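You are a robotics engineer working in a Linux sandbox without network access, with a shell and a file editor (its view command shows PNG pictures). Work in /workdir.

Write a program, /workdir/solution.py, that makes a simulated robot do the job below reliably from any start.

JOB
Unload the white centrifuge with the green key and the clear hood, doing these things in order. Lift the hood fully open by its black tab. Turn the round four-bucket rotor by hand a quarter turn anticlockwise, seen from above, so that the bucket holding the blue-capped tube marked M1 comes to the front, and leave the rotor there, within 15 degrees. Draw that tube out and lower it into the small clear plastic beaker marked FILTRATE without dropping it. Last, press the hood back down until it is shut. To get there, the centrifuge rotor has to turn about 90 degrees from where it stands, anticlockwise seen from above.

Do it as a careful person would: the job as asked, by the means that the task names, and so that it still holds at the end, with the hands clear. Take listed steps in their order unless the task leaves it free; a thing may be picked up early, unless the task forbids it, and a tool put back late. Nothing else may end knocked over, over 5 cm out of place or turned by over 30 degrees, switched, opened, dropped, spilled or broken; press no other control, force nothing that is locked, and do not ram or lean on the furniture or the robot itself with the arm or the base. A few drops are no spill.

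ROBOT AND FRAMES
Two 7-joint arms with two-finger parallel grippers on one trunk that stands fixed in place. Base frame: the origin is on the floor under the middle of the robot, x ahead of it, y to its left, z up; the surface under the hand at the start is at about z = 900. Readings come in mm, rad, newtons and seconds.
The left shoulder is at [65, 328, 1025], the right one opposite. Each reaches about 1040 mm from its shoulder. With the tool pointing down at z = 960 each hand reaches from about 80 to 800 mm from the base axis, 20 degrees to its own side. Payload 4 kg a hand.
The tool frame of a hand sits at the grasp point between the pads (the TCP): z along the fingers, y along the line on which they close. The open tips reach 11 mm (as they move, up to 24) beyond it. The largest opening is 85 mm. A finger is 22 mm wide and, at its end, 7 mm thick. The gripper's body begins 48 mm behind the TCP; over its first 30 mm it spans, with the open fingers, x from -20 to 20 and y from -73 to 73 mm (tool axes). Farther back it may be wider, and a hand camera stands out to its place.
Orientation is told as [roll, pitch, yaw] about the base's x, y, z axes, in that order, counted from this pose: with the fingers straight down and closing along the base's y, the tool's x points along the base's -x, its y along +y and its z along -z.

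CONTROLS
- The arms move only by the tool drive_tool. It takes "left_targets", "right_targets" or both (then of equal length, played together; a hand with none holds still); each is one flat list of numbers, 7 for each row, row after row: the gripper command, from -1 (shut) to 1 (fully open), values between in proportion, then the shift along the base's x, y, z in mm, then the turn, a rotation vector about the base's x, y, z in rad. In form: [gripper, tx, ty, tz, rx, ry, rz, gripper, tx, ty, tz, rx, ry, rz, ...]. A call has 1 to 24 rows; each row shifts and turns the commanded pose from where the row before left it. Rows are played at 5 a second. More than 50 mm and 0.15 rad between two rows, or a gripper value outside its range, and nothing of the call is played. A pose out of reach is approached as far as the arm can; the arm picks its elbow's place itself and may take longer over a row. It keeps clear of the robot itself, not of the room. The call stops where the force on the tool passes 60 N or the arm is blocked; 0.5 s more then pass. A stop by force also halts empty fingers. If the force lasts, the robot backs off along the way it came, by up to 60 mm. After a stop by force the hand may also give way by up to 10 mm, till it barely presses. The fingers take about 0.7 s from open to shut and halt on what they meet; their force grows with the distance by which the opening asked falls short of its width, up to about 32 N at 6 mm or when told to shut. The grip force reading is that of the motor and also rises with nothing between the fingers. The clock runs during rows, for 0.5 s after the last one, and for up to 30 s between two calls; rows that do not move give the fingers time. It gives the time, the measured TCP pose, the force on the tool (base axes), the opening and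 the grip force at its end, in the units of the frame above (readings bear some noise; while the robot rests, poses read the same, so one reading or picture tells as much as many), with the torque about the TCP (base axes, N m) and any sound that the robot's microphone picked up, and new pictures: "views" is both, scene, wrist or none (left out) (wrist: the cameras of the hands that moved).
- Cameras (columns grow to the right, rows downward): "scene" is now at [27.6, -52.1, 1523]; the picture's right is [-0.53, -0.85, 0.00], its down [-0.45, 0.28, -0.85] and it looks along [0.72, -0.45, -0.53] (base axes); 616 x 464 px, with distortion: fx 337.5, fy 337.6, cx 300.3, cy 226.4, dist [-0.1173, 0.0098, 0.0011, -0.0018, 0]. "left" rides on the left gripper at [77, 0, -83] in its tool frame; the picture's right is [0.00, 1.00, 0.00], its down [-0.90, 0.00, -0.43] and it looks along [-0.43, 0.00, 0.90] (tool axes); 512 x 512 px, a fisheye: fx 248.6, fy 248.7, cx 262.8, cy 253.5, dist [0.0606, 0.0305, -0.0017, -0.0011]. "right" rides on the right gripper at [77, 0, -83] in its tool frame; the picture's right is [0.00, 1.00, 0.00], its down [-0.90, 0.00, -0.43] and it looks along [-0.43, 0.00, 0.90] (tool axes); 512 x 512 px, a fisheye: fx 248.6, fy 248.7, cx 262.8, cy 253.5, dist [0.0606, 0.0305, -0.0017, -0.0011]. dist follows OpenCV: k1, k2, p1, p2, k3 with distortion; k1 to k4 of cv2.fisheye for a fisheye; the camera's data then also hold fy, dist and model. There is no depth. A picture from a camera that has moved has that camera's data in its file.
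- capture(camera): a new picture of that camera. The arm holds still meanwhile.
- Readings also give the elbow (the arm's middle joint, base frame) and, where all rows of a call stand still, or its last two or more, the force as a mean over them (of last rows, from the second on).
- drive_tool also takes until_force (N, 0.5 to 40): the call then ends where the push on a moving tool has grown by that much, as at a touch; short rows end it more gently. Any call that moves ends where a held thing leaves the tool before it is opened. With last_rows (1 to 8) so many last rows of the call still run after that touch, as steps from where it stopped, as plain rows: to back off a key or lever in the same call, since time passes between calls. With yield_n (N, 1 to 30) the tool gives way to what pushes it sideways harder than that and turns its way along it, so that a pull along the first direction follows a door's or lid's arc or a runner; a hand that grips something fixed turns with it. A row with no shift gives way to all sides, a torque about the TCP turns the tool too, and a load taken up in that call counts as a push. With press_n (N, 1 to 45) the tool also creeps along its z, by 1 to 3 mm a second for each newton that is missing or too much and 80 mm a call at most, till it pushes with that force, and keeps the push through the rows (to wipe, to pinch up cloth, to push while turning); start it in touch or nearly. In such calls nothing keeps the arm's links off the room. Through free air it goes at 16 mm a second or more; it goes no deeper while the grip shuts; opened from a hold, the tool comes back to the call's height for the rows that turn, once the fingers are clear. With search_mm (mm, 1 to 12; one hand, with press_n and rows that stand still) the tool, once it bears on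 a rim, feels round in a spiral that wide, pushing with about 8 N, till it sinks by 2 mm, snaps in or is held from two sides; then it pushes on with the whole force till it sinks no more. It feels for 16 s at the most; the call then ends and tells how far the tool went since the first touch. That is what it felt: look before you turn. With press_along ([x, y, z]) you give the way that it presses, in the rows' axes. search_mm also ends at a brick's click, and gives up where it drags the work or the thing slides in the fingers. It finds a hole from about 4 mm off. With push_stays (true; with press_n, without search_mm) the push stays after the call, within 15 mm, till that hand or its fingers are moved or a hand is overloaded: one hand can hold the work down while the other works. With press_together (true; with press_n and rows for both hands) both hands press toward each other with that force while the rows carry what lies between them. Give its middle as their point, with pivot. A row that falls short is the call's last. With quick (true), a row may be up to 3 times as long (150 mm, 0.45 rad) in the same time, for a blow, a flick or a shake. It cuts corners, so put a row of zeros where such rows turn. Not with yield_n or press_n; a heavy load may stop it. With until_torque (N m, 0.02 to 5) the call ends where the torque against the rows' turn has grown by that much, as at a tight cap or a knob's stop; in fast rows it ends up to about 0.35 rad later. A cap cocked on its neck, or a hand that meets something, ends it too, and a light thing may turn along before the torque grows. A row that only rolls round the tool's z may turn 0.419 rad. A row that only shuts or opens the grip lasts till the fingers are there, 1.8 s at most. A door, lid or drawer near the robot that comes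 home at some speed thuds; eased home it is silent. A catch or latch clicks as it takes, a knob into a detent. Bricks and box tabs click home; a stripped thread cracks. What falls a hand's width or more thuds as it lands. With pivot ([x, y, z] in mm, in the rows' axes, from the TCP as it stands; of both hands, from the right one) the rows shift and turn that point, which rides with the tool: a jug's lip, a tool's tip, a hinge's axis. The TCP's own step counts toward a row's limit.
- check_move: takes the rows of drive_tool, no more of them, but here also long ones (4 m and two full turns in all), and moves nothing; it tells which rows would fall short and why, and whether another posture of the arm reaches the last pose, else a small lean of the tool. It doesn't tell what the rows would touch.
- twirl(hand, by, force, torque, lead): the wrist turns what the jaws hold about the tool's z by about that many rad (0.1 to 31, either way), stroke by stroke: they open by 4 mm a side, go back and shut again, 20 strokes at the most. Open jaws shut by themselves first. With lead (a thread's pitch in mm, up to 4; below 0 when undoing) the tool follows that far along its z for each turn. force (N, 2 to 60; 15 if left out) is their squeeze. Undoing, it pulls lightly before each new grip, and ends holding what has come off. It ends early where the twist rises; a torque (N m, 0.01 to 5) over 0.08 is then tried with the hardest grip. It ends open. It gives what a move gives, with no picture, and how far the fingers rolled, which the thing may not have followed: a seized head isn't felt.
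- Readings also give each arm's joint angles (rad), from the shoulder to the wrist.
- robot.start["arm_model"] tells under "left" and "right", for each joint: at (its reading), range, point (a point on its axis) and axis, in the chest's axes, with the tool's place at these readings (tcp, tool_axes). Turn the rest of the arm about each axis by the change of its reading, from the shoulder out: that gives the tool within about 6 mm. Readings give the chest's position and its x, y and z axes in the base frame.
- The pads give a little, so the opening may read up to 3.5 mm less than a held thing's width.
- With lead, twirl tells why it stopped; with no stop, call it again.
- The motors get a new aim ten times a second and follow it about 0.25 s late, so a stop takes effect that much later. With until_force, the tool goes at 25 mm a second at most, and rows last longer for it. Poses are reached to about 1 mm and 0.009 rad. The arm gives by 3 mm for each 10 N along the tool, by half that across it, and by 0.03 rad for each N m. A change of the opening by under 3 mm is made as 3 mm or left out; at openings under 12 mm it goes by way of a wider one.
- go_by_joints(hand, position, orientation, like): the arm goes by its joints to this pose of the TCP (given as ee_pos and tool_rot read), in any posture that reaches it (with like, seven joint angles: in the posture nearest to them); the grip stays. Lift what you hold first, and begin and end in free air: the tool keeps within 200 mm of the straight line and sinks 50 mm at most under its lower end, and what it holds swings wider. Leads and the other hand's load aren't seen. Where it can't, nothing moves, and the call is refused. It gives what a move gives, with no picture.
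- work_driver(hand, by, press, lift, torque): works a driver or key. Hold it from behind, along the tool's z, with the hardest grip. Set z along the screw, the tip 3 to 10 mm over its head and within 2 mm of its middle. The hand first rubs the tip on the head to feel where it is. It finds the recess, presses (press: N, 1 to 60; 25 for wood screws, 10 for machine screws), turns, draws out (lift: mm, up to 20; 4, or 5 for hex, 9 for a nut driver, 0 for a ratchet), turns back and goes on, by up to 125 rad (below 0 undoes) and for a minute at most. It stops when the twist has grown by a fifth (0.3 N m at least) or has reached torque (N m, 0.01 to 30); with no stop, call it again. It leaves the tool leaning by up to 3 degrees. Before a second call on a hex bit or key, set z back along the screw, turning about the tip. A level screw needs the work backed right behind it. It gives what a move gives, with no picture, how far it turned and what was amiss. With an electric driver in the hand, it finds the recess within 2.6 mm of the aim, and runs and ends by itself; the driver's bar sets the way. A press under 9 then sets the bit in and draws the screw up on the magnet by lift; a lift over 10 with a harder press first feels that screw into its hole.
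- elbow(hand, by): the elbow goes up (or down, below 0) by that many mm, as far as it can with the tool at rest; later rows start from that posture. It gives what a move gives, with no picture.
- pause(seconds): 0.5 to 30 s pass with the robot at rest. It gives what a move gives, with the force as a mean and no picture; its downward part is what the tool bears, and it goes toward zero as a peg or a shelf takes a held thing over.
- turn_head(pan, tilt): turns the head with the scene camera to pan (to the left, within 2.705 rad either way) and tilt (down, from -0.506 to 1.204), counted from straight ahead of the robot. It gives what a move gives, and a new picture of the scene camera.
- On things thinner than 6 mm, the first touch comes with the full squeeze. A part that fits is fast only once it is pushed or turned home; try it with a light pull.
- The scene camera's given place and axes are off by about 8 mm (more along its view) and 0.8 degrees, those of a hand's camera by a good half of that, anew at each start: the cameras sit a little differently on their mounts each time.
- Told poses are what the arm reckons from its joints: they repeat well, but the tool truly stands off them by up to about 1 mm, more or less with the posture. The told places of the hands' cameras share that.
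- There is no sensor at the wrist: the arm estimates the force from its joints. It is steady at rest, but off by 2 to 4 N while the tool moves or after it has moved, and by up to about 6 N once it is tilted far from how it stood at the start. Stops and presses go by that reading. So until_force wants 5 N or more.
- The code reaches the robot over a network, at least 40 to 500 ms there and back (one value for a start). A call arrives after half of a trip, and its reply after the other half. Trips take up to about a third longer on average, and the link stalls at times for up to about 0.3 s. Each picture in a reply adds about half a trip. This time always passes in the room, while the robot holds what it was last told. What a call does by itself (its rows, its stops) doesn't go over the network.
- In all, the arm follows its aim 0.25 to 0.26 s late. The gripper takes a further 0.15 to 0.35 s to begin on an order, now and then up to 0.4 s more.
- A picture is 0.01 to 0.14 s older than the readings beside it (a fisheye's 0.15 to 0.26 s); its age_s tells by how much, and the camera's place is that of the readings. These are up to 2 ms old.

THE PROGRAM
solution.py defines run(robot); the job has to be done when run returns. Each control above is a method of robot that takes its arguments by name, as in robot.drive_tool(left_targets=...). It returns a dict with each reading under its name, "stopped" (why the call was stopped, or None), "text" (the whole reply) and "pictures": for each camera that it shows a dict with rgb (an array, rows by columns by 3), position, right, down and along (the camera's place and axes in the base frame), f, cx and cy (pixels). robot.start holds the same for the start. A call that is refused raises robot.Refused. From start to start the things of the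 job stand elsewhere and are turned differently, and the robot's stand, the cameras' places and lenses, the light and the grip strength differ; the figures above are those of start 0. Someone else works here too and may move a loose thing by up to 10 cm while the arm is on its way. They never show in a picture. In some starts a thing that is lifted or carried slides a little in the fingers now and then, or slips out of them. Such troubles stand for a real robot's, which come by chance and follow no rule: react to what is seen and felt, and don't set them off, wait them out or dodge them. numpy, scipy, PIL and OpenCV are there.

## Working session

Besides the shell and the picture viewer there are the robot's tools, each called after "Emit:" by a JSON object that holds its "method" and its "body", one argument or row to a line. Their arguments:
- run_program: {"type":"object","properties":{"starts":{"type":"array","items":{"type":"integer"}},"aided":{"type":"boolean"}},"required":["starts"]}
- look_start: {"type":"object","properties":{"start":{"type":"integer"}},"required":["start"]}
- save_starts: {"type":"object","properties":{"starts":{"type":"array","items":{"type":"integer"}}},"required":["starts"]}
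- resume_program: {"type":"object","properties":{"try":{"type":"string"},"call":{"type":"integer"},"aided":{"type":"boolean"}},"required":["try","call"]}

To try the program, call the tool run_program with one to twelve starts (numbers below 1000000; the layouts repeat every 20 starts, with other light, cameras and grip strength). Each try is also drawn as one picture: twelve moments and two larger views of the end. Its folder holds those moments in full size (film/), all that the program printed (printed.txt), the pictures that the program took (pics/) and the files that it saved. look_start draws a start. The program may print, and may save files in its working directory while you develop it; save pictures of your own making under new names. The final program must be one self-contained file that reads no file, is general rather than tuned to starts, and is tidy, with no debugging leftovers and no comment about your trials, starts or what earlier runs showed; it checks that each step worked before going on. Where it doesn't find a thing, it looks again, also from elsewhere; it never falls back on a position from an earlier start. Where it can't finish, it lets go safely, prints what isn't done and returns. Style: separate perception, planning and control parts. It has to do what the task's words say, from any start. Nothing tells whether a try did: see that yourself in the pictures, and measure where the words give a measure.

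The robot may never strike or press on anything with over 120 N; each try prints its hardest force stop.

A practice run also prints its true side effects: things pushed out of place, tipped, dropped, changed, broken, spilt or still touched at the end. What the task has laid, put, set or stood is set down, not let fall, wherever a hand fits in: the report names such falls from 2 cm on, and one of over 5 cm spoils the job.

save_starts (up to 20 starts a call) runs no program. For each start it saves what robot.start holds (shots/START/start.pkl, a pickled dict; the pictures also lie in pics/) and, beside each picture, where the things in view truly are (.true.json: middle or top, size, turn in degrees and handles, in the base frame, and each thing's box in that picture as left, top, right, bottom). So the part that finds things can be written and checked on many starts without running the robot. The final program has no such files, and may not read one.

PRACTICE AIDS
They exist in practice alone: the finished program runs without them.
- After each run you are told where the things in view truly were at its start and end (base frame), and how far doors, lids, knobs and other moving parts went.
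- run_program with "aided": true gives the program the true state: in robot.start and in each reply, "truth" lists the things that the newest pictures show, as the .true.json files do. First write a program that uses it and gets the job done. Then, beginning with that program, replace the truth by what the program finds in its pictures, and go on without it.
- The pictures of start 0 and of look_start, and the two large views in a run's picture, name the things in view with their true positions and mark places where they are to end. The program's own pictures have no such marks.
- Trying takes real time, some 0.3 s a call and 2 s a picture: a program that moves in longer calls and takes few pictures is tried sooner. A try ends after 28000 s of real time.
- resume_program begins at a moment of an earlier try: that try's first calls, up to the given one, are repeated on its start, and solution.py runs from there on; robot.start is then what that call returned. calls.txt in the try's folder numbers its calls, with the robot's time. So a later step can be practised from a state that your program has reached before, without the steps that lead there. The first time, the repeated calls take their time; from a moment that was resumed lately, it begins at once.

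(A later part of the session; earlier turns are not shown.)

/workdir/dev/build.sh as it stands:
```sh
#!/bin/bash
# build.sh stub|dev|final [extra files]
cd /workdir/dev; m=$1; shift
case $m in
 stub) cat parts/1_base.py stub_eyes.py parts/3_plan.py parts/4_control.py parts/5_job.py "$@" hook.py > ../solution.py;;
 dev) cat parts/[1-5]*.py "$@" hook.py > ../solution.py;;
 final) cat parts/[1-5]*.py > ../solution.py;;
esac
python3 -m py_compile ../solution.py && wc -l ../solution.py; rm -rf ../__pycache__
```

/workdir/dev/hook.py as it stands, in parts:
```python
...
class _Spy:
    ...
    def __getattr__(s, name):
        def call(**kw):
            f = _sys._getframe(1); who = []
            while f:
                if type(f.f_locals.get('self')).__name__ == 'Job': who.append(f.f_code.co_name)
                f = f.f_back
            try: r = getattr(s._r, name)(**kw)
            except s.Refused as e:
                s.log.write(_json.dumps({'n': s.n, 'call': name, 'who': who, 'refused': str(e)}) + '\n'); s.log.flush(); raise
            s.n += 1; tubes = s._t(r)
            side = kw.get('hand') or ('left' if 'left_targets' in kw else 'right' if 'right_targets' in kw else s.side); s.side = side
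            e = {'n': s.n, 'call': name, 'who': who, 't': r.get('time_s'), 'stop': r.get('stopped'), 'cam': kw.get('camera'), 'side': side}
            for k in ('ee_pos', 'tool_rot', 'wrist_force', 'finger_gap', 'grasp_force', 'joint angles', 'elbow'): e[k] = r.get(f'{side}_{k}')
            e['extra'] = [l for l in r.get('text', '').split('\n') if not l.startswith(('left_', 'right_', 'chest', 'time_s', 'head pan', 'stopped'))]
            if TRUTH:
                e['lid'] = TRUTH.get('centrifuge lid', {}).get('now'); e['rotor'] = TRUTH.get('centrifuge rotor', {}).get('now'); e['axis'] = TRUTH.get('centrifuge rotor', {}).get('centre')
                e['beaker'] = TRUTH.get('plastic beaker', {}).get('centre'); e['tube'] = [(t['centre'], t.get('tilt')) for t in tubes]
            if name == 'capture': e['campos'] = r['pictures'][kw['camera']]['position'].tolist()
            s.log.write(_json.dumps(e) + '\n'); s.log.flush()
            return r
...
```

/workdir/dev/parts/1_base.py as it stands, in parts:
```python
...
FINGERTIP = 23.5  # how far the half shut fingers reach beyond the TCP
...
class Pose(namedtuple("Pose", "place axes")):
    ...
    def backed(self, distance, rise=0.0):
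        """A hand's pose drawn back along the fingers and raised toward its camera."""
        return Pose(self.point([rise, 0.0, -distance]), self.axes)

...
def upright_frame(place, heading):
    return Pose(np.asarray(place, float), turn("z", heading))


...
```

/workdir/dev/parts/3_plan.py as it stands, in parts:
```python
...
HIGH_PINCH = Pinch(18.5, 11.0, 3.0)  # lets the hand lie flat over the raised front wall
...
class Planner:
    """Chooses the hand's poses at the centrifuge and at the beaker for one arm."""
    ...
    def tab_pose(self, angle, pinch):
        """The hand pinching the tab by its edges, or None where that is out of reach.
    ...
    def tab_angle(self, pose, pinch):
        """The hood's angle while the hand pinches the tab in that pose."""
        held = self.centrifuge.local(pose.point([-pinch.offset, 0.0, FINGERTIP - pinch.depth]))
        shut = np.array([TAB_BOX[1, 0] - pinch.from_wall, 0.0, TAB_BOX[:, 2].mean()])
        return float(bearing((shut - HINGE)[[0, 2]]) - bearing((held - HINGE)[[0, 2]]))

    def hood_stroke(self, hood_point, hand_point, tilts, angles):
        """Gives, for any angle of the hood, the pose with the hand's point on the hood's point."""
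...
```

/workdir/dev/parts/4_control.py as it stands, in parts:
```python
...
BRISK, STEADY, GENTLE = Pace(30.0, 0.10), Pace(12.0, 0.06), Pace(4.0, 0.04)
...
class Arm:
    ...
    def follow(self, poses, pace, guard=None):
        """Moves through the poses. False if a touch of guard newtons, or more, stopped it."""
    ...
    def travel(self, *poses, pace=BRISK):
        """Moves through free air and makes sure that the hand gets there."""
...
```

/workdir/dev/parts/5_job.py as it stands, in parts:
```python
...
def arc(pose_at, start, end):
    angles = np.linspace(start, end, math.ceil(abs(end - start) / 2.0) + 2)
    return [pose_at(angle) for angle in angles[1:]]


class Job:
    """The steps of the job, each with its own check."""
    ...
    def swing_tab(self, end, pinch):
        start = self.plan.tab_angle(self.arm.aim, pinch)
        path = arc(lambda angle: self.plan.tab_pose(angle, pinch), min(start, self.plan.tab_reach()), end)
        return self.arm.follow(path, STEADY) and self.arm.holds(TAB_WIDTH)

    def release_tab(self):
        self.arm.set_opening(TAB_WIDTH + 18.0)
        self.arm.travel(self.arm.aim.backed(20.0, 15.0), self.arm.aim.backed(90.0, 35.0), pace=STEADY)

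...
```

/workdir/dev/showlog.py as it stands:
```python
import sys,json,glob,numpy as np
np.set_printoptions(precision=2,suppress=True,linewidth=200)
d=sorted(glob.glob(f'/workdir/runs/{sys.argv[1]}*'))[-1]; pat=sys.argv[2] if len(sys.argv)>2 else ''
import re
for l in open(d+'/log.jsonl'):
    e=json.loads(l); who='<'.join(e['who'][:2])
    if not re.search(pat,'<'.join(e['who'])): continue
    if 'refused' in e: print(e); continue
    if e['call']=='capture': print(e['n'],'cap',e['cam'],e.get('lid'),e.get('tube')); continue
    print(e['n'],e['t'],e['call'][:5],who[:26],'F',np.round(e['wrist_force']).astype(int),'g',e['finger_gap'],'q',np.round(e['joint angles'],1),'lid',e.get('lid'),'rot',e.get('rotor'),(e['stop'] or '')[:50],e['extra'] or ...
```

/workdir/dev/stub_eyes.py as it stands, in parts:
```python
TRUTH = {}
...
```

```bash
cd /workdir/dev; python3 showlog.py 008_start4 | cut -c1-220
```

```text
1 1.8 drive take_posture<find_centrifu F [ 0 -1 -1] g 85.1 q [-1.1  0.5 -1.9  1.3  0.5  2.   2.5] lid -0.0 rot -0.0  ["right joints allow a turn about the tool's z of: [6.109, -0.698]"]
2 12.9 go_by take_posture<find_centrifu F [ 0  2 -2] g 85.1 q [ 0.3  0.1 -0.   1.3  0.6  1.4 -1.1] lid -0.0 rot -0.0  
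3 13.9 pause take_posture<find_centrifu F [ 0  2 -2] g 85.1 q [ 0.3  0.1 -0.   1.3  0.6  1.4 -1.1] lid -0.0 rot -0.0  
4 15.5 drive look_from<find_centrifuge F [0 2 0] g 85.1 q [ 0.3  0.1 -0.   1.5  0.6  1.3 -1.2] lid -0.0 rot -0.0  ["right joints allow a turn about the tool's z of: [1.745, -4.189]"]
5 cap right -0.0 [[[745.0, -493.0, 1031.0], 0]]
6 18.1 drive look_from<find_centrifuge F [ 0  2 -1] g 85.1 q [ 0.3 -0.2  0.5  1.9  0.1  0.7 -0. ] lid -0.0 rot -0.0  ["right joints allow a turn about the tool's z of: [3.142, -4.014]"]
7 cap right -0.0 [[[745.0, -493.0, 1031.0], 0]]
8 21.9 drive look_from<find_centrifuge F [-2  2  0] g 85.1 q [ 0.5  0.6  0.2  1.   0.6  1.6 -1.6] lid -0.0 rot -0.0  ["right joints allow a turn about the tool's z of: [1.571, -4.887]"]
9 cap right -0.0 [[[745.0, -493.0, 1031.0], 0]]
10 26.7 drive look_from<find_beaker F [0 2 0] g 85.1 q [ 0.3 -0.5  0.5  1.8  0.4  1.6 -0.5] lid -0.0 rot -0.0  ["right joints allow a turn about the tool's z of: [4.363, -4.189]"]
11 cap right -0.0 [[[745.0, -493.0, 1031.0], 0]]
12 30.5 drive return_to_front<find_beake F [-1  1 -1] g 85.1 q [ 0.4  0.1  0.1  1.6  0.6  1.2 -1.2] lid -0.0 rot -0.0  ["right joints allow a turn about the tool's z of: [1.745, -4.363]"]
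13 32.7 drive pinch_tab<lift_by_tab F [0 3 0] g 58.3 q [ 0.3  0.3  0.2  1.6  0.7  0.9 -1.2] lid -0.0 rot -0.0  ["right joints allow a turn about the tool's z of: [3.316, -4.363]"]
14 35.4 drive pinch_tab<lift_by_tab F [-1  3  0] g 58.3 q [ 0.2  0.3  0.2  1.6  0.7  0.8 -1.2] lid -0.0 rot -0.0  ["right joints allow a turn about the tool's z of: [3.316, -4.538]"]
15 37.0 drive pinch_tab<lift_by_tab F [-2  2  0] g 40.1 q [ 0.2  0.3  0.2  1.6  0.7  0.8 -1.2] lid -0.0 rot -0.0  ["right joints allow a turn about the tool's z of: [3.316, -4.538]"]
16 42.0 drive swing_tab<lift_by_tab F [-6  3 -5] g 40.1 q [ 0.   0.5  0.2  1.2  0.6  0.8 -0.9] lid 55.4 rot 0.0  ["right joints allow a turn about the tool's z of: [2.967, -4.189]"]
17 43.6 drive repinch_tab<lift_by_tab F [-3  2 -3] g 50.7 q [ 0.   0.5  0.2  1.2  0.6  0.8 -0.9] lid 55.4 rot 0.0  ["right joints allow a turn about the tool's z of: [3.142, -4.189]"]
18 45.0 drive repinch_tab<lift_by_tab F [-1  2 -3] g 50.4 q [ 0.   0.5  0.2  1.1  0.6  0.8 -0.9] lid 55.4 rot 0.0  ["right joints allow a turn about the tool's z of: [2.967, -4.189]"]
19 46.6 drive repinch_tab<lift_by_tab F [-2  0 -3] g 40.1 q [ 0.   0.5  0.2  1.2  0.6  0.8 -0.9] lid 55.4 rot 0.0  ["right joints allow a turn about the tool's z of: [2.967, -4.189]"]
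20 49.4 drive swing_tab<lift_by_tab F [-13   6  -3] g 40.1 q [-0.1  0.6  0.2  1.   0.6  0.7 -0.9] lid 78.0 rot 0.0  ["right joints allow a turn about the tool's z of: [2.967, -4.189]"]
21 50.9 drive push_to_stop<lift_by_tab F [-13   8  -3] g 40.1 q [-0.1  0.6  0.2  0.9  0.6  0.7 -0.9] lid 79.3 rot 0.0  ["right joints allow a turn about the tool's z of: [2.967, -4.189]"]
22 52.5 drive push_to_stop<lift_by_tab F [-16   8  -4] g 40.1 q [-0.1  0.6  0.3  0.9  0.6  0.7 -0.9] lid 80.6 rot 0.0  ["right joints allow a turn about the tool's z of: [2.967, -4.189]"]
23 54.0 drive push_to_stop<lift_by_tab F [-21  11  -3] g 40.1 q [-0.1  0.7  0.3  0.9  0.6  0.7 -0.9] lid 81.6 rot 0.0  ["right joints allow a turn about the tool's z of: [2.967, -4.189]"]
24 55.6 drive push_to_stop<lift_by_tab F [-22  13  -3] g 40.1 q [-0.1  0.7  0.3  0.9  0.6  0.7 -0.9] lid 82.6 rot 0.0  ["right joints allow a turn about the tool's z of: [2.967, -4.189]"]
25 57.1 drive push_to_stop<lift_by_tab F [-26  15  -4] g 40.1 q [-0.1  0.7  0.3  0.9  0.6  0.7 -0.9] lid 83.4 rot 0.0  ["right joints allow a turn about the tool's z of: [2.967, -4.189]"]
26 58.6 drive swing_tab<lift_by_tab F [-5  2 -5] g 40.1 q [-0.1  0.6  0.3  1.   0.6  0.7 -0.9] lid 80.4 rot 0.0  ["right joints allow a turn about the tool's z of: [2.967, -4.189]"]
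27 60.8 drive release_tab<lift_by_tab F [-1  3 -2] g 58.7 q [-0.1  0.6  0.3  1.   0.6  0.7 -0.9] lid 75.9 rot 0.0  ["right joints allow a turn about the tool's z of: [2.967, -4.189]"]
28 63.8 drive release_tab<lift_by_tab F [-1  1 -3] g 58.7 q [ 0.   0.5  0.3  1.   0.6  0.8 -0.9] lid 75.9 rot 0.0  ["right joints allow a turn about the tool's z of: [2.967, -4.014]"]
29 66.1 drive look_from<measure_hood F [ 0  1 -2] g 58.7 q [ 0.4  0.2  0.3  1.5  0.9  0.9 -1.3] lid 75.9 rot 0.0  ["right joints allow a turn about the tool's z of: [1.92, -4.363]"]
30 cap right 75.9 [[[745.0, -493.0, 1031.0], 0]]
31 68.8 drive return_to_front<measure_ro F [ 0  1 -1] g 85.1 q [ 0.5  0.1  0.2  1.6  0.6  1.2 -1.2] lid 75.9 rot 0.0  ["right joints allow a turn about the tool's z of: [1.745, -4.363]"]
32 cap right 75.9 [[[745.0, -493.0, 1031.0], 0]]
33 72.0 drive turn_bucket<turn_rotor F [0 4 0] g 52.4 q [ 0.2  0.8  0.3  0.8  0.5  1.3 -1.3] lid 75.9 rot 0.0  ["right joints allow a turn about the tool's z of: [2.094, -4.538]"]
34 74.5 drive turn_bucket<turn_rotor F [0 4 1] g 52.4 q [ 0.2  0.8  0.3  0.9  0.5  1.3 -1.4] lid 75.9 rot 0.0  ["right joints allow a turn about the tool's z of: [2.094, -4.538]"]
35 75.8 drive turn_bucket<turn_rotor F [0 4 0] g 39.1 q [ 0.2  0.8  0.3  0.9  0.5  1.3 -1.3] lid 75.9 rot -0.5  ["right joints allow a turn about the tool's z of: [2.094, -4.538]"]
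36 79.7 drive turn_bucket<turn_rotor F [ 6 -1 -1] g 38.8 q [-0.1  0.4  0.   1.6  0.5  0.5 -0.7] lid 75.7 rot 41.1  ["right joints allow a turn about the tool's z of: [3.491, -4.189]"]
37 81.7 drive turn_bucket<turn_rotor F [0 2 0] g 52.4 q [-0.1  0.4  0.   1.6  0.5  0.5 -0.7] lid 75.7 rot 39.2  ["right joints allow a turn about the tool's z of: [3.491, -4.189]"]
38 84.5 drive turn_bucket<turn_rotor F [ 1  1 -2] g 52.4 q [-0.   0.2  0.   1.6  0.5  0.7 -0.7] lid 75.7 rot 39.2  ["right joints allow a turn about the tool's z of: [3.491, -4.014]"]
39 86.8 drive return_to_front<measure_ro F [1 1 0] g 85.1 q [ 0.3  0.1 -0.   1.6  0.6  1.2 -1.2] lid 75.7 rot 39.2  ["right joints allow a turn about the tool's z of: [1.745, -4.363]"]
40 cap right 75.7 [[[715.0, -479.0, 1031.0], 0]]
41 89.8 drive turn_bucket<turn_rotor F [0 3 0] g 52.4 q [ 0.1  0.8  0.1  0.9  0.6  1.4 -1.4] lid 75.7 rot 39.2  ["right joints allow a turn about the tool's z of: [1.745, -4.712]"]
42 92.4 drive turn_bucket<turn_rotor F [1 3 0] g 52.4 q [ 0.1  0.8  0.1  0.9  0.6  1.4 -1.4] lid 75.7 rot 39.2  ["right joints allow a turn about the tool's z of: [1.745, -4.712]"]
43 93.5 drive turn_bucket<turn_rotor F [1 3 0] g 40.1 q [ 0.1  0.8  0.1  0.9  0.6  1.4 -1.4] lid 75.6 rot 38.7  ["right joints allow a turn about the tool's z of: [1.745, -4.712]"]
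44 97.7 drive turn_bucket<turn_rotor F [ 2  6 -2] g 39.5 q [-0.3  0.4 -0.2  1.6  0.5  0.6 -0.6] lid 75.5 rot 87.4  ["right joints allow a turn about the tool's z of: [3.665, -4.189]"]
45 99.0 drive turn_bucket<turn_rotor F [ 0  2 -2] g 52.8 q [-0.4  0.4 -0.2  1.6  0.5  0.6 -0.6] lid 75.5 rot 88.2  ["right joints allow a turn about the tool's z of: [3.665, -4.189]"]
46 101.8 drive turn_bucket<turn_rotor F [ 1  1 -3] g 52.8 q [-0.4  0.2 -0.3  1.6  0.4  0.7 -0.5] lid 75.5 rot 88.2  ["right joints allow a turn about the tool's z of: [2.793, -4.014]"]
47 103.9 drive return_to_front<measure_ro F [ 0 -1 -1] g 85.1 q [ 0.   0.1 -0.3  1.6  0.7  1.2 -1.3] lid 75.5 rot 88.2  ["right joints allow a turn about the tool's z of: [1.745, -4.363]"]
48 cap right 75.5 [[[678.0, -492.0, 1031.0], 0]]
49 106.8 drive draw_tube F [0 1 1] g 45.2 q [-0.3  0.5 -0.3  1.1  0.5  1.2 -0.8] lid 75.5 rot 88.2  ["right joints allow a turn about the tool's z of: [2.443, -4.189]"]
50 109.5 drive draw_tube F [-1  0  1] g 45.2 q [-0.3  0.5 -0.3  1.1  0.5  1.2 -0.8] lid 75.5 rot 88.2  ["right joints allow a turn about the tool's z of: [2.967, -4.189]"]
51 111.2 drive draw_tube F [-1  0  1] g 25.6 q [-0.3  0.5 -0.3  1.1  0.5  1.2 -0.8] lid 75.4 rot 88.1  ["right joints allow a turn about the tool's z of: [2.967, -4.189]"]
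52 114.5 drive draw_tube F [ 0  1 -1] g 25.6 q [-0.2  0.5 -0.3  0.9  0.4  1.4 -0.8] lid 75.4 rot 88.1  ["right joints allow a turn about the tool's z of: [2.443, -4.014]"]
53 cap right 75.4 [[[678.0, -492.0, 1103.0], 0]]
54 119.2 drive look_from<place_tube F [ 0  0 -1] g 25.6 q [-0.6 -0.4  0.5  1.9 -0.1  1.2  0.7] lid 75.4 rot 88.1  ["right joints allow a turn about the tool's z of: [4.189, -3.84]"]
55 cap right 75.4 [[[234.0, -565.0, 1103.0], 0]]
56 121.2 drive look_from<place_tube F [0 0 1] g 25.6 q [-0.5 -0.2  0.5  2.  -0.2  1.   0.8] lid 75.4 rot 88.1  ["right joints allow a turn about the tool's z of: [4.014, -4.014]"]
57 cap right 75.4 [[[281.0, -581.0, 1033.0], 0]]
58 124.6 drive place_tube F [0 1 1] g 25.6 q [-0.5 -0.2  0.6  2.2 -0.3  0.8  0.9] lid 75.4 rot 88.1  ["right joints allow a turn about the tool's z of: [4.189, -4.014]"]
59 127.8 drive place_tube F [-1  2  1] g 25.6 q [-0.5 -0.1  0.6  2.3 -0.4  0.7  1. ] lid 75.4 rot 88.1 stopped in row 13 (right hand): the force on the t ["right joints allow a turn about the tool's z of: [4.189, -4.014]
60 129.1 drive place_tube F [-1  1  1] g 33.2 q [-0.5 -0.1  0.6  2.3 -0.4  0.7  1. ] lid 75.4 rot 88.1  ["right joints allow a turn about the tool's z of: [4.189, -4.014]"]
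61 131.8 drive place_tube F [-1  0 -2] g 33.2 q [-0.5 -0.2  0.6  2.2 -0.3  0.8  0.9] lid 75.4 rot 88.1  ["right joints allow a turn about the tool's z of: [4.189, -4.014]"]
62 134.0 drive look_from<place_tube F [ 0  0 -1] g 33.2 q [-0.5 -0.4  0.5  1.9 -0.1  1.2  0.7] lid 75.4 rot 88.1  ["right joints allow a turn about the tool's z of: [4.189, -3.84]"]
63 cap right 75.4 [[[282.0, -581.0, 941.0], 0]]
64 137.9 drive return_to_front<measure_ro F [-1  0  0] g 85.1 q [-0.5  0.2 -1.   1.5  0.8  1.3 -1.4] lid 75.4 rot 88.1  ["right joints allow a turn about the tool's z of: [1.745, -4.712]"]
65 141.1 go_by return_to_front<measure_ro F [ 1  2 -2] g 85.1 q [ 0.3  0.1 -0.   1.6  0.6  1.2 -1.3] lid 75.4 rot 88.1  
66 142.2 pause return_to_front<measure_ro F [ 1  2 -2] g 85.1 q [ 0.3  0.1 -0.   1.6  0.6  1.2 -1.3] lid 75.4 rot 88.1  
67 cap right 75.4 [[[282.0, -581.0, 941.0], 0]]
68 144.8 drive look_from<measure_hood F [-2  3 -2] g 85.1 q [ 0.2  0.2  0.1  1.5  1.   0.9 -1.3] lid 75.4 rot 88.1  ["right joints allow a turn about the tool's z of: [1.745, -4.363]"]
69 cap right 75.4 [[[282.0, -581.0, 941.0], 0]]
70 147.4 drive pinch_tab<lower_by_tab F [-1  3  0] g 58.0 q [-0.1  0.5  0.1  1.   0.8  0.8 -1. ] lid 75.4 rot 88.1  ["right joints allow a turn about the tool's z of: [2.967, -4.189]"]
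71 150.2 drive pinch_tab<lower_by_tab F [-1  4 -2] g 58.0 q [-0.1  0.6  0.1  1.   0.8  0.7 -1. ] lid 75.4 rot 88.1  ["right joints allow a turn about the tool's z of: [2.967, -4.189]"]
72 152.0 drive pinch_tab<lower_by_tab F [-2  4 -2] g 40.1 q [-0.1  0.6  0.1  1.   0.8  0.7 -1. ] lid 75.4 rot 88.1  ["right joints allow a turn about the tool's z of: [2.967, -4.189]"]
73 154.8 drive swing_tab<lower_by_tab F [ 0 -2  1] g 40.1 q [-0.   0.4  0.1  1.2  0.7  0.8 -1. ] lid 54.4 rot 88.1  ["right joints allow a turn about the tool's z of: [2.967, -4.189]"]
74 155.9 drive repinch_tab<lower_by_tab F [-1  2 -2] g 50.4 q [-0.   0.4  0.1  1.2  0.7  0.8 -1. ] lid 54.2 rot 88.1  ["right joints allow a turn about the tool's z of: [2.967, -4.189]"]
75 157.3 drive repinch_tab<lower_by_tab F [ 0  2 -2] g 50.4 q [-0.   0.4  0.1  1.2  0.7  0.8 -1. ] lid 54.2 rot 88.1  ["right joints allow a turn about the tool's z of: [2.967, -4.189]"]
76 159.1 drive repinch_tab<lower_by_tab F [ 0  1 -2] g 40.1 q [-0.   0.4  0.1  1.2  0.7  0.8 -1. ] lid 54.2 rot 88.1  ["right joints allow a turn about the tool's z of: [2.967, -4.189]"]
77 163.5 drive swing_tab<lower_by_tab F [ 6 -3  0] g 40.1 q [ 0.1  0.3  0.1  1.6  0.8  0.8 -1.2] lid 7.0 rot 88.1  ["right joints allow a turn about the tool's z of: [1.92, -4.538]"]
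78 165.1 drive release_tab<lower_by_tab F [ 1  1 -1] g 58.7 q [ 0.1  0.3  0.1  1.6  0.8  0.8 -1.2] lid 6.9 rot 88.1  ["right joints allow a turn about the tool's z of: [1.92, -4.538]"]
79 168.0 drive release_tab<lower_by_tab F [-1  1 -2] g 58.7 q [ 0.2  0.2  0.   1.4  0.7  1.1 -1.1] lid 6.9 rot 88.1  ["right joints allow a turn about the tool's z of: [1.92, -4.189]"]
80 169.9 drive press_shut<shut_hood F [ 0  2 -1] g 0.0 q [-0.   0.4  0.   1.1  0.4  1.1 -0.8] lid 6.9 rot 88.1  ["right joints allow a turn about the tool's z of: [2.443, -4.014]"]
81 174.9 drive press_shut<shut_hood F [ 4 -3  9] g 0.0 q [ 0.   0.4  0.1  1.4  0.5  0.9 -1. ] lid -0.0 rot 88.1  ["right joints allow a turn about the tool's z of: [3.142, -4.363]"]
82 176.4 drive press_shut<shut_hood F [ 1  1 -2] g 0.0 q [ 0.1  0.3  0.1  1.4  0.5  1.  -1. ] lid -0.0 rot 88.1  ["right joints allow a turn about the tool's z of: [2.269, -4.189]"]
83 178.6 drive return_to_front<shut_hood F [ 1  1 -2] g 0.0 q [ 0.3  0.1 -0.   1.6  0.6  1.2 -1.2] lid -0.0 rot 88.1  ["right joints allow a turn about the tool's z of: [1.745, -4.363]"]
84 181.2 drive look_from<measure_hood F [-1  3 -1] g 0.0 q [ 0.2  0.2  0.1  1.5  1.   0.9 -1.3] lid -0.0 rot 88.1  ["right joints allow a turn about the tool's z of: [1.745, -4.363]"]
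85 cap right -0.0 [[[282.0, -581.0, 941.0], 0]]
86 183.8 drive press_shut<shut_hood F [0 2 0] g 0.0 q [-0.1  0.4  0.   1.1  0.4  1.1 -0.8] lid -0.0 rot 88.1  ["right joints allow a turn about the tool's z of: [2.443, -4.014]"]
87 188.8 drive press_shut<shut_hood F [ 4 -2 10] g 0.0 q [ 0.   0.4  0.1  1.4  0.5  0.9 -1. ] lid -0.0 rot 88.1  ["right joints allow a turn about the tool's z of: [3.142, -4.363]"]
88 190.3 drive press_shut<shut_hood F [ 0  0 -2] g 0.0 q [ 0.1  0.3  0.1  1.4  0.5  1.  -1. ] lid -0.0 rot 88.1  ["right joints allow a turn about the tool's z of: [2.269, -4.189]"]
89 192.4 drive return_to_front<shut_hood F [ 0  0 -2] g 0.0 q [ 0.3  0.1 -0.   1.5  0.6  1.2 -1.2] lid -0.0 rot 88.1  ["right joints allow a turn about the tool's z of: [1.745, -4.363]"]
90 195.0 drive look_from<measure_hood F [-2  3 -1] g 0.0 q [ 0.2  0.2  0.1  1.4  1.   0.9 -1.3] lid -0.0 rot 88.1  ["right joints allow a turn about the tool's z of: [1.745, -4.363]"]
91 196.0 pause look_from<measure_hood F [-2  3 -2] g 0.0 q [ 0.2  0.2  0.1  1.4  1.   0.9 -1.3] lid -0.0 rot 88.1  
92 cap right -0.0 [[[282.0, -581.0, 941.0], 0]]
93 198.7 drive press_shut<shut_hood F [0 3 0] g 0.0 q [-0.1  0.4 -0.   1.1  0.4  1.1 -0.8] lid -0.0 rot 88.1  ["right joints allow a turn about the tool's z of: [2.443, -4.014]"]
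94 203.7 drive press_shut<shut_hood F [ 4 -1  8] g 0.0 q [-0.   0.4  0.   1.4  0.5  0.9 -1. ] lid -0.0 rot 88.1  ["right joints allow a turn about the tool's z of: [3.142, -4.363]"]
95 205.2 drive press_shut<shut_hood F [ 0  1 -3] g 0.0 q [ 0.   0.3 -0.   1.4  0.5  1.  -1. ] lid -0.0 rot 88.1  ["right joints allow a turn about the tool's z of: [2.269, -4.189]"]
96 206.3 pause press_shut<shut_hood F [ 0  1 -3] g 0.0 q [ 0.   0.3 -0.   1.4  0.5  1.  -1. ] lid -0.0 rot 88.1  
97 207.6 drive press_shut<shut_hood F [ 0  1 -1] g 0.0 q [ 0.   0.3  0.   1.4  0.5  1.1 -1. ] lid -0.0 rot 88.1  ["right joints allow a turn about the tool's z of: [2.269, -4.363]"]
98 209.8 drive return_to_front<shut_hood F [ 2  0 -1] g 0.0 q [ 0.3  0.1 -0.1  1.6  0.6  1.2 -1.3] lid -0.0 rot 88.1  ["right joints allow a turn about the tool's z of: [1.745, -4.363]"]
```

View /workdir/runs/008_start4/film.png

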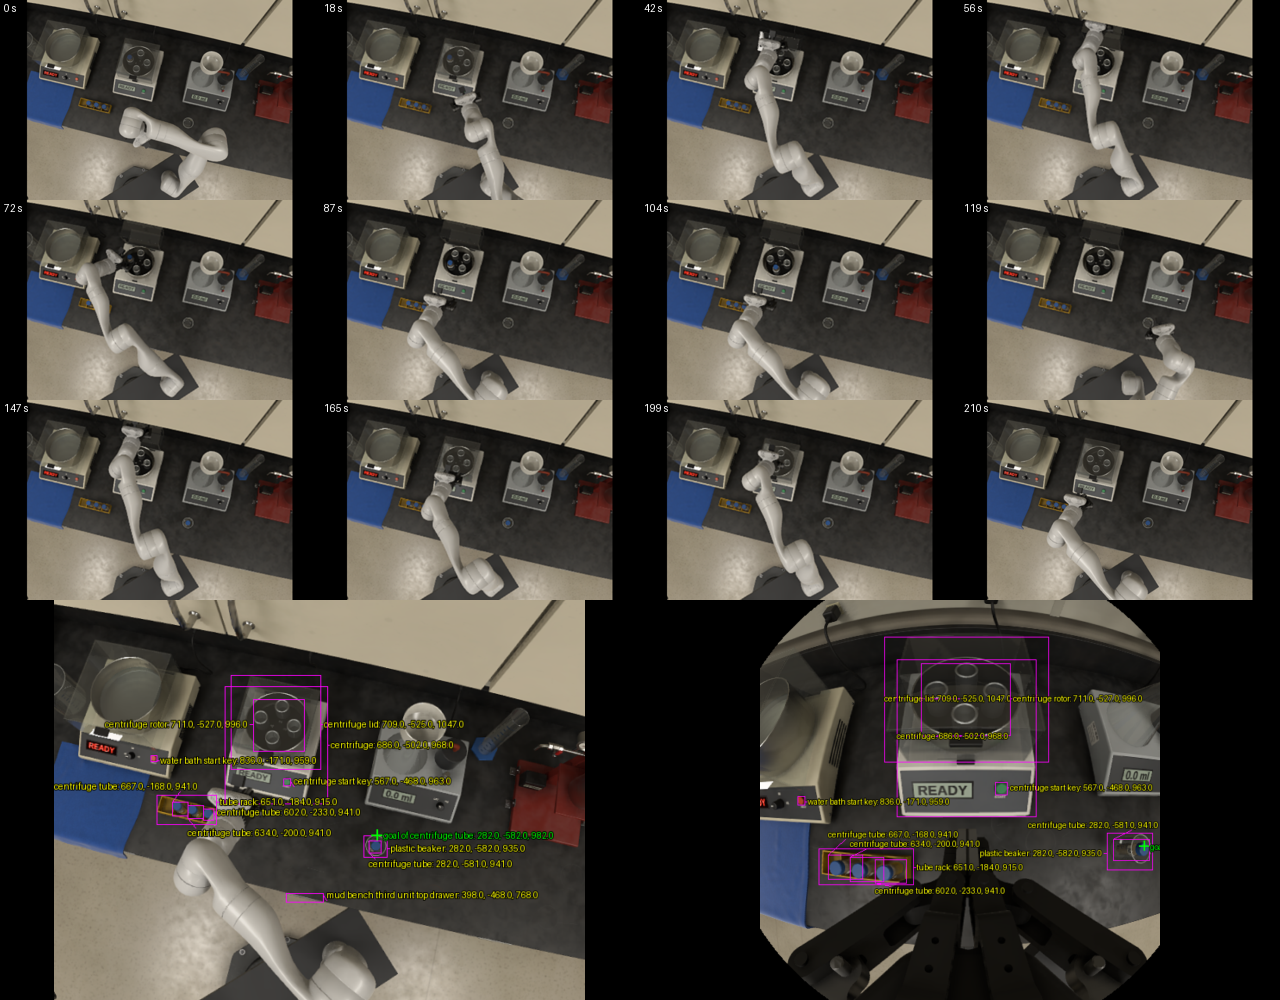

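```bash
cd /workdir/dev; cat /workdir/runs/005_start4/printed.txt | cut -c1-200 | tail -30; head -30 /workdir/runs/008_start4/calls.txt | cut -c1-120 | tail -12
sed -i "s/'head pan', 'stopped'))\]/'head pan', 'stopped', 'right joints', 'left joints'))]/" hook.py
cat > x_cord.py <<'EOF'

import pickle
def run(robot):
    robot.start.setdefault('arm_model', pickle.load(open('/workdir/shots/4/start.pkl','rb'))['arm_model'])
    job = Job(robot); job.arm = arm = job.arms['right']; arm.opening = 0.0
    C = upright_frame([711.0, -527.0, 900.0], -45.0); job.plan = Planner(arm.model, C)
    a = job.plan.tab_angle(arm.pose, HIGH_PINCH)
    for k in range(9):
        a += 1.5
        ok = arm.follow([job.plan.tab_pose(a, HIGH_PINCH)], GENTLE)
        f = C.axes.T @ arm.force
        print(round(a,1), round(job.plan.tab_angle(arm.pose, HIGH_PINCH),1), TRUTH['centrifuge lid']['now'], np.round(f), TRUTH['centrifuge rotor']['centre'], arm.gap)
        if not ok or abs(f[0]) > 50 or TRUTH['centrifuge lid']['now'] > 87.8: break
    job.swing_tab(82, HIGH_PINCH); job.release_tab()
    print(TRUTH['centrifuge lid']['now'], TRUTH['centrifuge rotor']['centre'])
EOF
./build.sh stub x_cord.py
```

```text
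arc 50 [-6.72 -3.61  4.3 ] {'lid': (49.8, [85.0, 0.0, 1104.0], []), 'cord': (None, [167.0, -55.0, 980.0], [[115.0, 0.0, 925.0], [171.0, -82.0, 954.0], [190.0, -50.0, 1100.0], [115.0, 0.0, 925.0]])}
arc 55 [-7.78 -3.82  4.4 ] {'lid': (55.1, [96.0, 0.0, 1106.0], []), 'cord': (None, [168.0, -54.0, 980.0], [[115.0, 0.0, 925.0], [175.0, -80.0, 954.0], [190.0, -50.0, 1100.0], [115.0, 0.0, 925.0]])}
arc 60 [-7.57 -3.61  6.3 ] {'lid': (59.9, [107.0, 0.0, 1106.0], []), 'cord': (None, [170.0, -54.0, 980.0], [[115.0, 0.0, 925.0], [176.0, -78.0, 948.0], [192.0, -69.0, 1024.0], [115.0, 0.0, 925.0]])}
arc 64 [-7.57 -4.31  5.5 ] {'lid': (64.1, [116.0, 0.0, 1105.0], []), 'cord': (None, [171.0, -54.0, 979.0], [[115.0, 0.0, 925.0], [177.0, -81.0, 953.0], [194.0, -69.0, 1021.0], [115.0, 0.0, 925.0]])}
arc 68 [-8.41 -4.31  4.2 ] {'lid': (67.8, [124.0, 0.0, 1104.0], []), 'cord': (None, [173.0, -54.0, 978.0], [[115.0, 0.0, 925.0], [178.0, -82.0, 952.0], [199.0, -69.0, 1026.0], [115.0, 0.0, 925.0]])}
arc 72 [-8.84 -5.16  5.3 ] {'lid': (71.9, [133.0, 0.0, 1102.0], []), 'cord': (None, [177.0, -53.0, 978.0], [[115.0, 0.0, 925.0], [182.0, -78.0, 953.0], [210.0, -64.0, 1032.0], [115.0, 0.0, 925.0]])}
arc 76 [-10.96  -6.86   4.2 ] {'lid': (76.1, [141.0, 0.0, 1100.0], []), 'cord': (None, [180.0, -52.0, 978.0], [[115.0, 0.0, 925.0], [185.0, -74.0, 955.0], [218.0, -61.0, 1032.0], [115.0, 0.0, 925.0]])
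arc 80 [-14.35  -8.7    3.4 ] {'lid': (79.9, [150.0, 0.0, 1097.0], []), 'cord': (None, [183.0, -50.0, 978.0], [[115.0, 0.0, 925.0], [186.0, -71.0, 955.0], [223.0, -57.0, 1038.0], [115.0, 0.0, 925.0]])
arc 83 [-22.06  -9.76   2.6 ] {'lid': (82.4, [154.0, 0.0, 1095.0], []), 'cord': (None, [185.0, -49.0, 978.0], [[115.0, 0.0, 925.0], [187.0, -70.0, 956.0], [227.0, -54.0, 1037.0], [115.0, 0.0, 925.0]])
arc 85 [-31.75 -11.67   0.3 ] {'lid': (84.2, [158.0, 0.0, 1093.0], []), 'cord': (None, [186.0, -47.0, 978.0], [[115.0, 0.0, 925.0], [189.0, -69.0, 956.0], [229.0, -51.0, 1036.0], [115.0, 0.0, 925.0]])
hold [-31.75 -12.09   0.6 ] {'lid': (84.3, [158.0, 0.0, 1093.0], []), 'cord': (None, [186.0, -47.0, 978.0], [[115.0, 0.0, 925.0], [189.0, -69.0, 956.0], [229.0, -51.0, 1036.0], [115.0, 0.0, 925.0]])}
hold [-31.18 -12.23   0.3 ] {'lid': (84.3, [158.0, 0.0, 1093.0], []), 'cord': (None, [186.0, -47.0, 978.0], [[115.0, 0.0, 925.0], [189.0, -69.0, 956.0], [229.0, -51.0, 1036.0], [115.0, 0.0, 925.0]])}
rel [-1.91  0.78 -2.9 ] {'lid': (75.1, [140.0, 0.0, 1100.0], []), 'cord': (None, [176.0, -53.0, 978.0], [[115.0, 0.0, 925.0], [177.0, -79.0, 954.0], [210.0, -63.0, 1038.0], [115.0, 0.0, 925.0]])}
rel [-1.91  0.64 -2.9 ] {'lid': (75.1, [140.0, 0.0, 1100.0], []), 'cord': (None, [176.0, -53.0, 978.0], [[115.0, 0.0, 925.0], [177.0, -79.0, 954.0], [210.0, -63.0, 1038.0], [115.0, 0.0, 925.0]])}
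rel [-2.12  0.71 -2.9 ] {'lid': (75.1, [140.0, 0.0, 1100.0], []), 'cord': (None, [176.0, -53.0, 978.0], [[115.0, 0.0, 925.0], [177.0, -79.0, 954.0], [210.0, -63.0, 1038.0], [115.0, 0.0, 925.0]])}
back [-0.85  0.85 -2.  ] {'lid': (73.7, [137.0, 0.0, 1101.0], []), 'cord': (None, [175.0, -54.0, 978.0], [[115.0, 0.0, 925.0], [176.0, -80.0, 953.0], [207.0, -64.0, 1038.0], [115.0, 0.0, 925.0]])}
{'lid': (73.7, [137.0, 0.0, 1101.0], []), 'cord': (None, [175.0, -54.0, 978.0], [[115.0, 0.0, 925.0], [176.0, -80.0, 953.0], [207.0, -64.0, 1038.0], [115.0, 0.0, 925.0]])}
 t 66.1 p [ 671.  -747.2 1137.2] rpy [0.   1.01 3.07] F [-2.9 -2.8 -6.1] M [0.15, -0.69, 0.24] gap 60.4 0.1 q [-1.21  0.67 -0.69  1.24 -0.38  0.58  0.98] stop None
19 46.6 s drive_tool
20 49.4 s drive_tool
21 50.9 s drive_tool
22 52.5 s drive_tool
23 54.0 s drive_tool
24 55.6 s drive_tool
25 57.1 s drive_tool
26 58.6 s drive_tool
27 60.8 s drive_tool
28 63.8 s drive_tool
29 66.1 s drive_tool
30 66.2 s capture
793 ../solution.py
```

Emit:
{"method": "resume_program", "body": {
  "try": "008_start4",
  "call": 24,
  "aided": true
}}

```text
start 4: the program ran to its end; ended at 78 s after 14 calls; force stops 0; side effects: none; picture: runs/009_start4/film.png
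truly, at the start (base frame, mm): centrifuge lid middle [709.0, -525.0, 1047.0], turned to -0.0 degrees (shut 0.0, open 88.0); centrifuge rotor middle [711.0, -527.0, 996.0], turned to -0.0 degrees (shut 0.0, open 360.0); centrifuge tube middle [745.0, -493.0, 1031.0], turned 45.0 degrees; plastic beaker middle [281.0, -583.0, 935.0], turned 31.0 degrees; centrifuge start key middle [567.0, -468.0, 963.0], slid to -0.0 (shut 0.0, open 3.0); centrifuge tube middle [602.0, -233.0, 941.0], turned -141.0 degrees; centrifuge tube middle [634.0, -200.0, 941.0], turned -131.0 degrees; tube rack middle [651.0, -184.0, 915.0], turned -135.0 degrees; mud bench third unit top drawer middle [398.0, -468.0, 768.0], slid to 0.0 (shut 0.0, open 400.0); centrifuge tube middle [667.0, -168.0, 941.0], turned -133.0 degrees; centrifuge middle [686.0, -502.0, 968.0], turned -135.0 degrees
truly, at the end (base frame, mm): centrifuge lid middle [810.0, -626.0, 1100.0], turned to 75.3 degrees (shut 0.0, open 88.0); centrifuge rotor middle [710.0, -527.0, 996.0], turned to 0.1 degrees (shut 0.0, open 360.0); centrifuge tube middle [744.0, -494.0, 1031.0], turned 45.0 degrees; plastic beaker middle [281.0, -583.0, 935.0], turned 31.0 degrees; centrifuge plug middle [826.0, -713.0, 1100.0], turned -135.0 degrees; centrifuge cord middle [797.0, -690.0, 978.0]; centrifuge middle [686.0, -502.0, 968.0], turned -135.0 degrees; water bath plug middle [1063.0, -476.0, 1100.0], turned -135.0 degrees; centrifuge start key middle [567.0, -468.0, 963.0], slid to -0.0 (shut 0.0, open 3.0)
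truly, parts that move: centrifuge lid turns from 0 (shut) to 88 (open) degrees: -0 at the start, -0 to 84.9 on the way, 75.3 at the end; centrifuge rotor turns from 0 (shut) to 360 (open) degrees: -0 at the start, -0 to 0.1 on the way, 0.1 at the end; centrifuge start key slides from 0 (shut) to 3 (open) mm: -0 at the start, -0 to -0 on the way, -0 at the end; mud bench third unit top drawer slides from 0 (shut) to 400 (open) mm: 0 at the start, 0 to 0 on the way, 0 at the end; water bath start key slides from 0 (shut) to 3 (open) mm: -0 at the start, -0 to -0 on the way, -0 at the end; filter vent valve turns from 0 (shut) to 90 (open) degrees: 90 at the start, 90 to 90 on the way, 90 at the end; water bath temp dial turns from 0 (shut) to 180 (open) degrees: 0 at the start, 0 to 0 on the way, 0 at the end; water bath hood turns from 0 (shut) to 88 (open) degrees: -0 at the start, -0 to -0 on the way, -0 at the end
83.4 83.1 83.6 [-31.  -9.  -6.] [711.0, -527.0, 996.0] 40.1
84.9 84.1 83.9 [-36.  -9.  -6.] [711.0, -527.0, 996.0] 40.1
86.4 85.0 84.8 [-39.  -9.  -5.] [711.0, -527.0, 996.0] 40.1
87.9 87.3 84.1 [-30.  -8.  -4.] [710.0, -527.0, 996.0] 39.5
89.4 88.7 84.2 [-32.  -8.  -2.] [710.0, -527.0, 996.0] 39.5
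90.9 90.0 84.2 [-29.  -8.  -1.] [710.0, -527.0, 996.0] 39.1
92.4 91.9 83.2 [-21.  -6.   1.] [710.0, -527.0, 996.0] 40.9
93.9 92.8 84.1 [-27.  -8.   2.] [710.0, -527.0, 996.0] 40.9
95.4 93.6 84.9 [-31.  -8.   4.] [710.0, -527.0, 996.0] 40.9
75.3 [710.0, -527.0, 996.0]
```

```bash
cd /workdir/dev
cat > x_cord.py <<'EOF'

import pickle
def run(robot):
    robot.start.setdefault('arm_model', pickle.load(open('/workdir/shots/4/start.pkl','rb'))['arm_model'])
    job = Job(robot); job.arm = arm = job.arms['right']; arm.opening = 0.0
    C = upright_frame([711.0, -527.0, 900.0], -45.0); job.plan = Planner(arm.model, C)
    job.swing_tab(79, HIGH_PINCH); job.release_tab()
    pose_at = job.plan.hood_stroke([-110.0, 0.0, 169.0], [0.0, 0.0, FINGERTIP], np.arange(85.0, 101.0, 5.0), (75.0, 88.0))
    a = 75.0; start = pose_at(a); arm.opening = 0.0
    arm.travel(start.backed(60.0), start.backed(20.0))
    arm.follow([start, *arc(pose_at, a, 82.0)], GENTLE); a = 82.0
    for k in range(12):
        a += 1.5
        ok = arm.follow([pose_at(a)], GENTLE)
        f = C.axes.T @ arm.force
        print(round(a,1), TRUTH['centrifuge lid']['now'], np.round(f), TRUTH['centrifuge rotor']['centre'], TRUTH['centrifuge rotor']['now'])
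        if not ok or abs(f[0]) > 52 or TRUTH['centrifuge lid']['now'] > 87.8: break
    arm.follow(arc(pose_at, a, 70.0), GENTLE); arm.travel(arm.aim.backed(80))
    print(TRUTH['centrifuge lid']['now'], TRUTH['centrifuge rotor']['centre'])
EOF
./build.sh stub x_cord.py
```

```text
797 ../solution.py
```

Emit:
{"method": "resume_program", "body": {
  "try": "008_start4",
  "call": 24,
  "aided": true
}}

```text
start 4: the program ran to its end; ended at 89 s after 16 calls; force stops 0; side effects: none; picture: runs/010_start4/film.png
truly, at the start (base frame, mm): centrifuge lid middle [709.0, -525.0, 1047.0], turned to -0.0 degrees (shut 0.0, open 88.0); centrifuge rotor middle [711.0, -527.0, 996.0], turned to -0.0 degrees (shut 0.0, open 360.0); centrifuge tube middle [745.0, -493.0, 1031.0], turned 45.0 degrees; plastic beaker middle [281.0, -583.0, 935.0], turned 31.0 degrees; centrifuge start key middle [567.0, -468.0, 963.0], slid to -0.0 (shut 0.0, open 3.0); centrifuge tube middle [602.0, -233.0, 941.0], turned -141.0 degrees; centrifuge tube middle [634.0, -200.0, 941.0], turned -131.0 degrees; tube rack middle [651.0, -184.0, 915.0], turned -135.0 degrees; mud bench third unit top drawer middle [398.0, -468.0, 768.0], slid to 0.0 (shut 0.0, open 400.0); centrifuge tube middle [667.0, -168.0, 941.0], turned -133.0 degrees; centrifuge middle [686.0, -502.0, 968.0], turned -135.0 degrees
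truly, at the end (base frame, mm): centrifuge lid middle [815.0, -631.0, 1098.0], turned to 78.5 degrees (shut 0.0, open 88.0); centrifuge rotor middle [711.0, -527.0, 996.0], turned to 0.0 degrees (shut 0.0, open 360.0); plastic beaker middle [281.0, -583.0, 935.0], turned 31.0 degrees; centrifuge plug middle [826.0, -713.0, 1100.0], turned -135.0 degrees; centrifuge middle [686.0, -502.0, 968.0], turned -135.0 degrees; centrifuge cord middle [800.0, -691.0, 978.0]; centrifuge start key middle [567.0, -468.0, 963.0], slid to -0.0 (shut 0.0, open 3.0); water bath plug middle [1063.0, -476.0, 1100.0], turned -135.0 degrees; centrifuge tube middle [602.0, -233.0, 941.0], turned -141.0 degrees; water bath cord middle [1042.0, -409.0, 966.0]; centrifuge tube middle [634.0, -200.0, 941.0], turned -131.0 degrees
truly, parts that move: centrifuge lid turns from 0 (shut) to 88 (open) degrees: -0 at the start, -0 to 86.6 on the way, 78.5 at the end; centrifuge rotor turns from 0 (shut) to 360 (open) degrees: -0 at the start, -0 to -0 on the way, 0 at the end; centrifuge start key slides from 0 (shut) to 3 (open) mm: -0 at the start, -0 to -0 on the way, -0 at the end; mud bench third unit top drawer slides from 0 (shut) to 400 (open) mm: 0 at the start, 0 to 0 on the way, 0 at the end
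83.5 82.3 [-26.  -2.  -2.] [711.0, -527.0, 996.0] 0.0
85.0 83.3 [-31.  -2.  -2.] [711.0, -527.0, 996.0] 0.0
86.5 84.4 [-35.  -3.  -2.] [711.0, -527.0, 996.0] 0.0
88.0 85.3 [-38.  -4.  -2.] [711.0, -527.0, 996.0] 0.0
89.5 86.3 [-42.  -5.  -2.] [711.0, -527.0, 996.0] 0.0
91.0 86.6 [-53.  -7.  -2.] [711.0, -527.0, 996.0] 0.0
78.5 [711.0, -527.0, 996.0]
```

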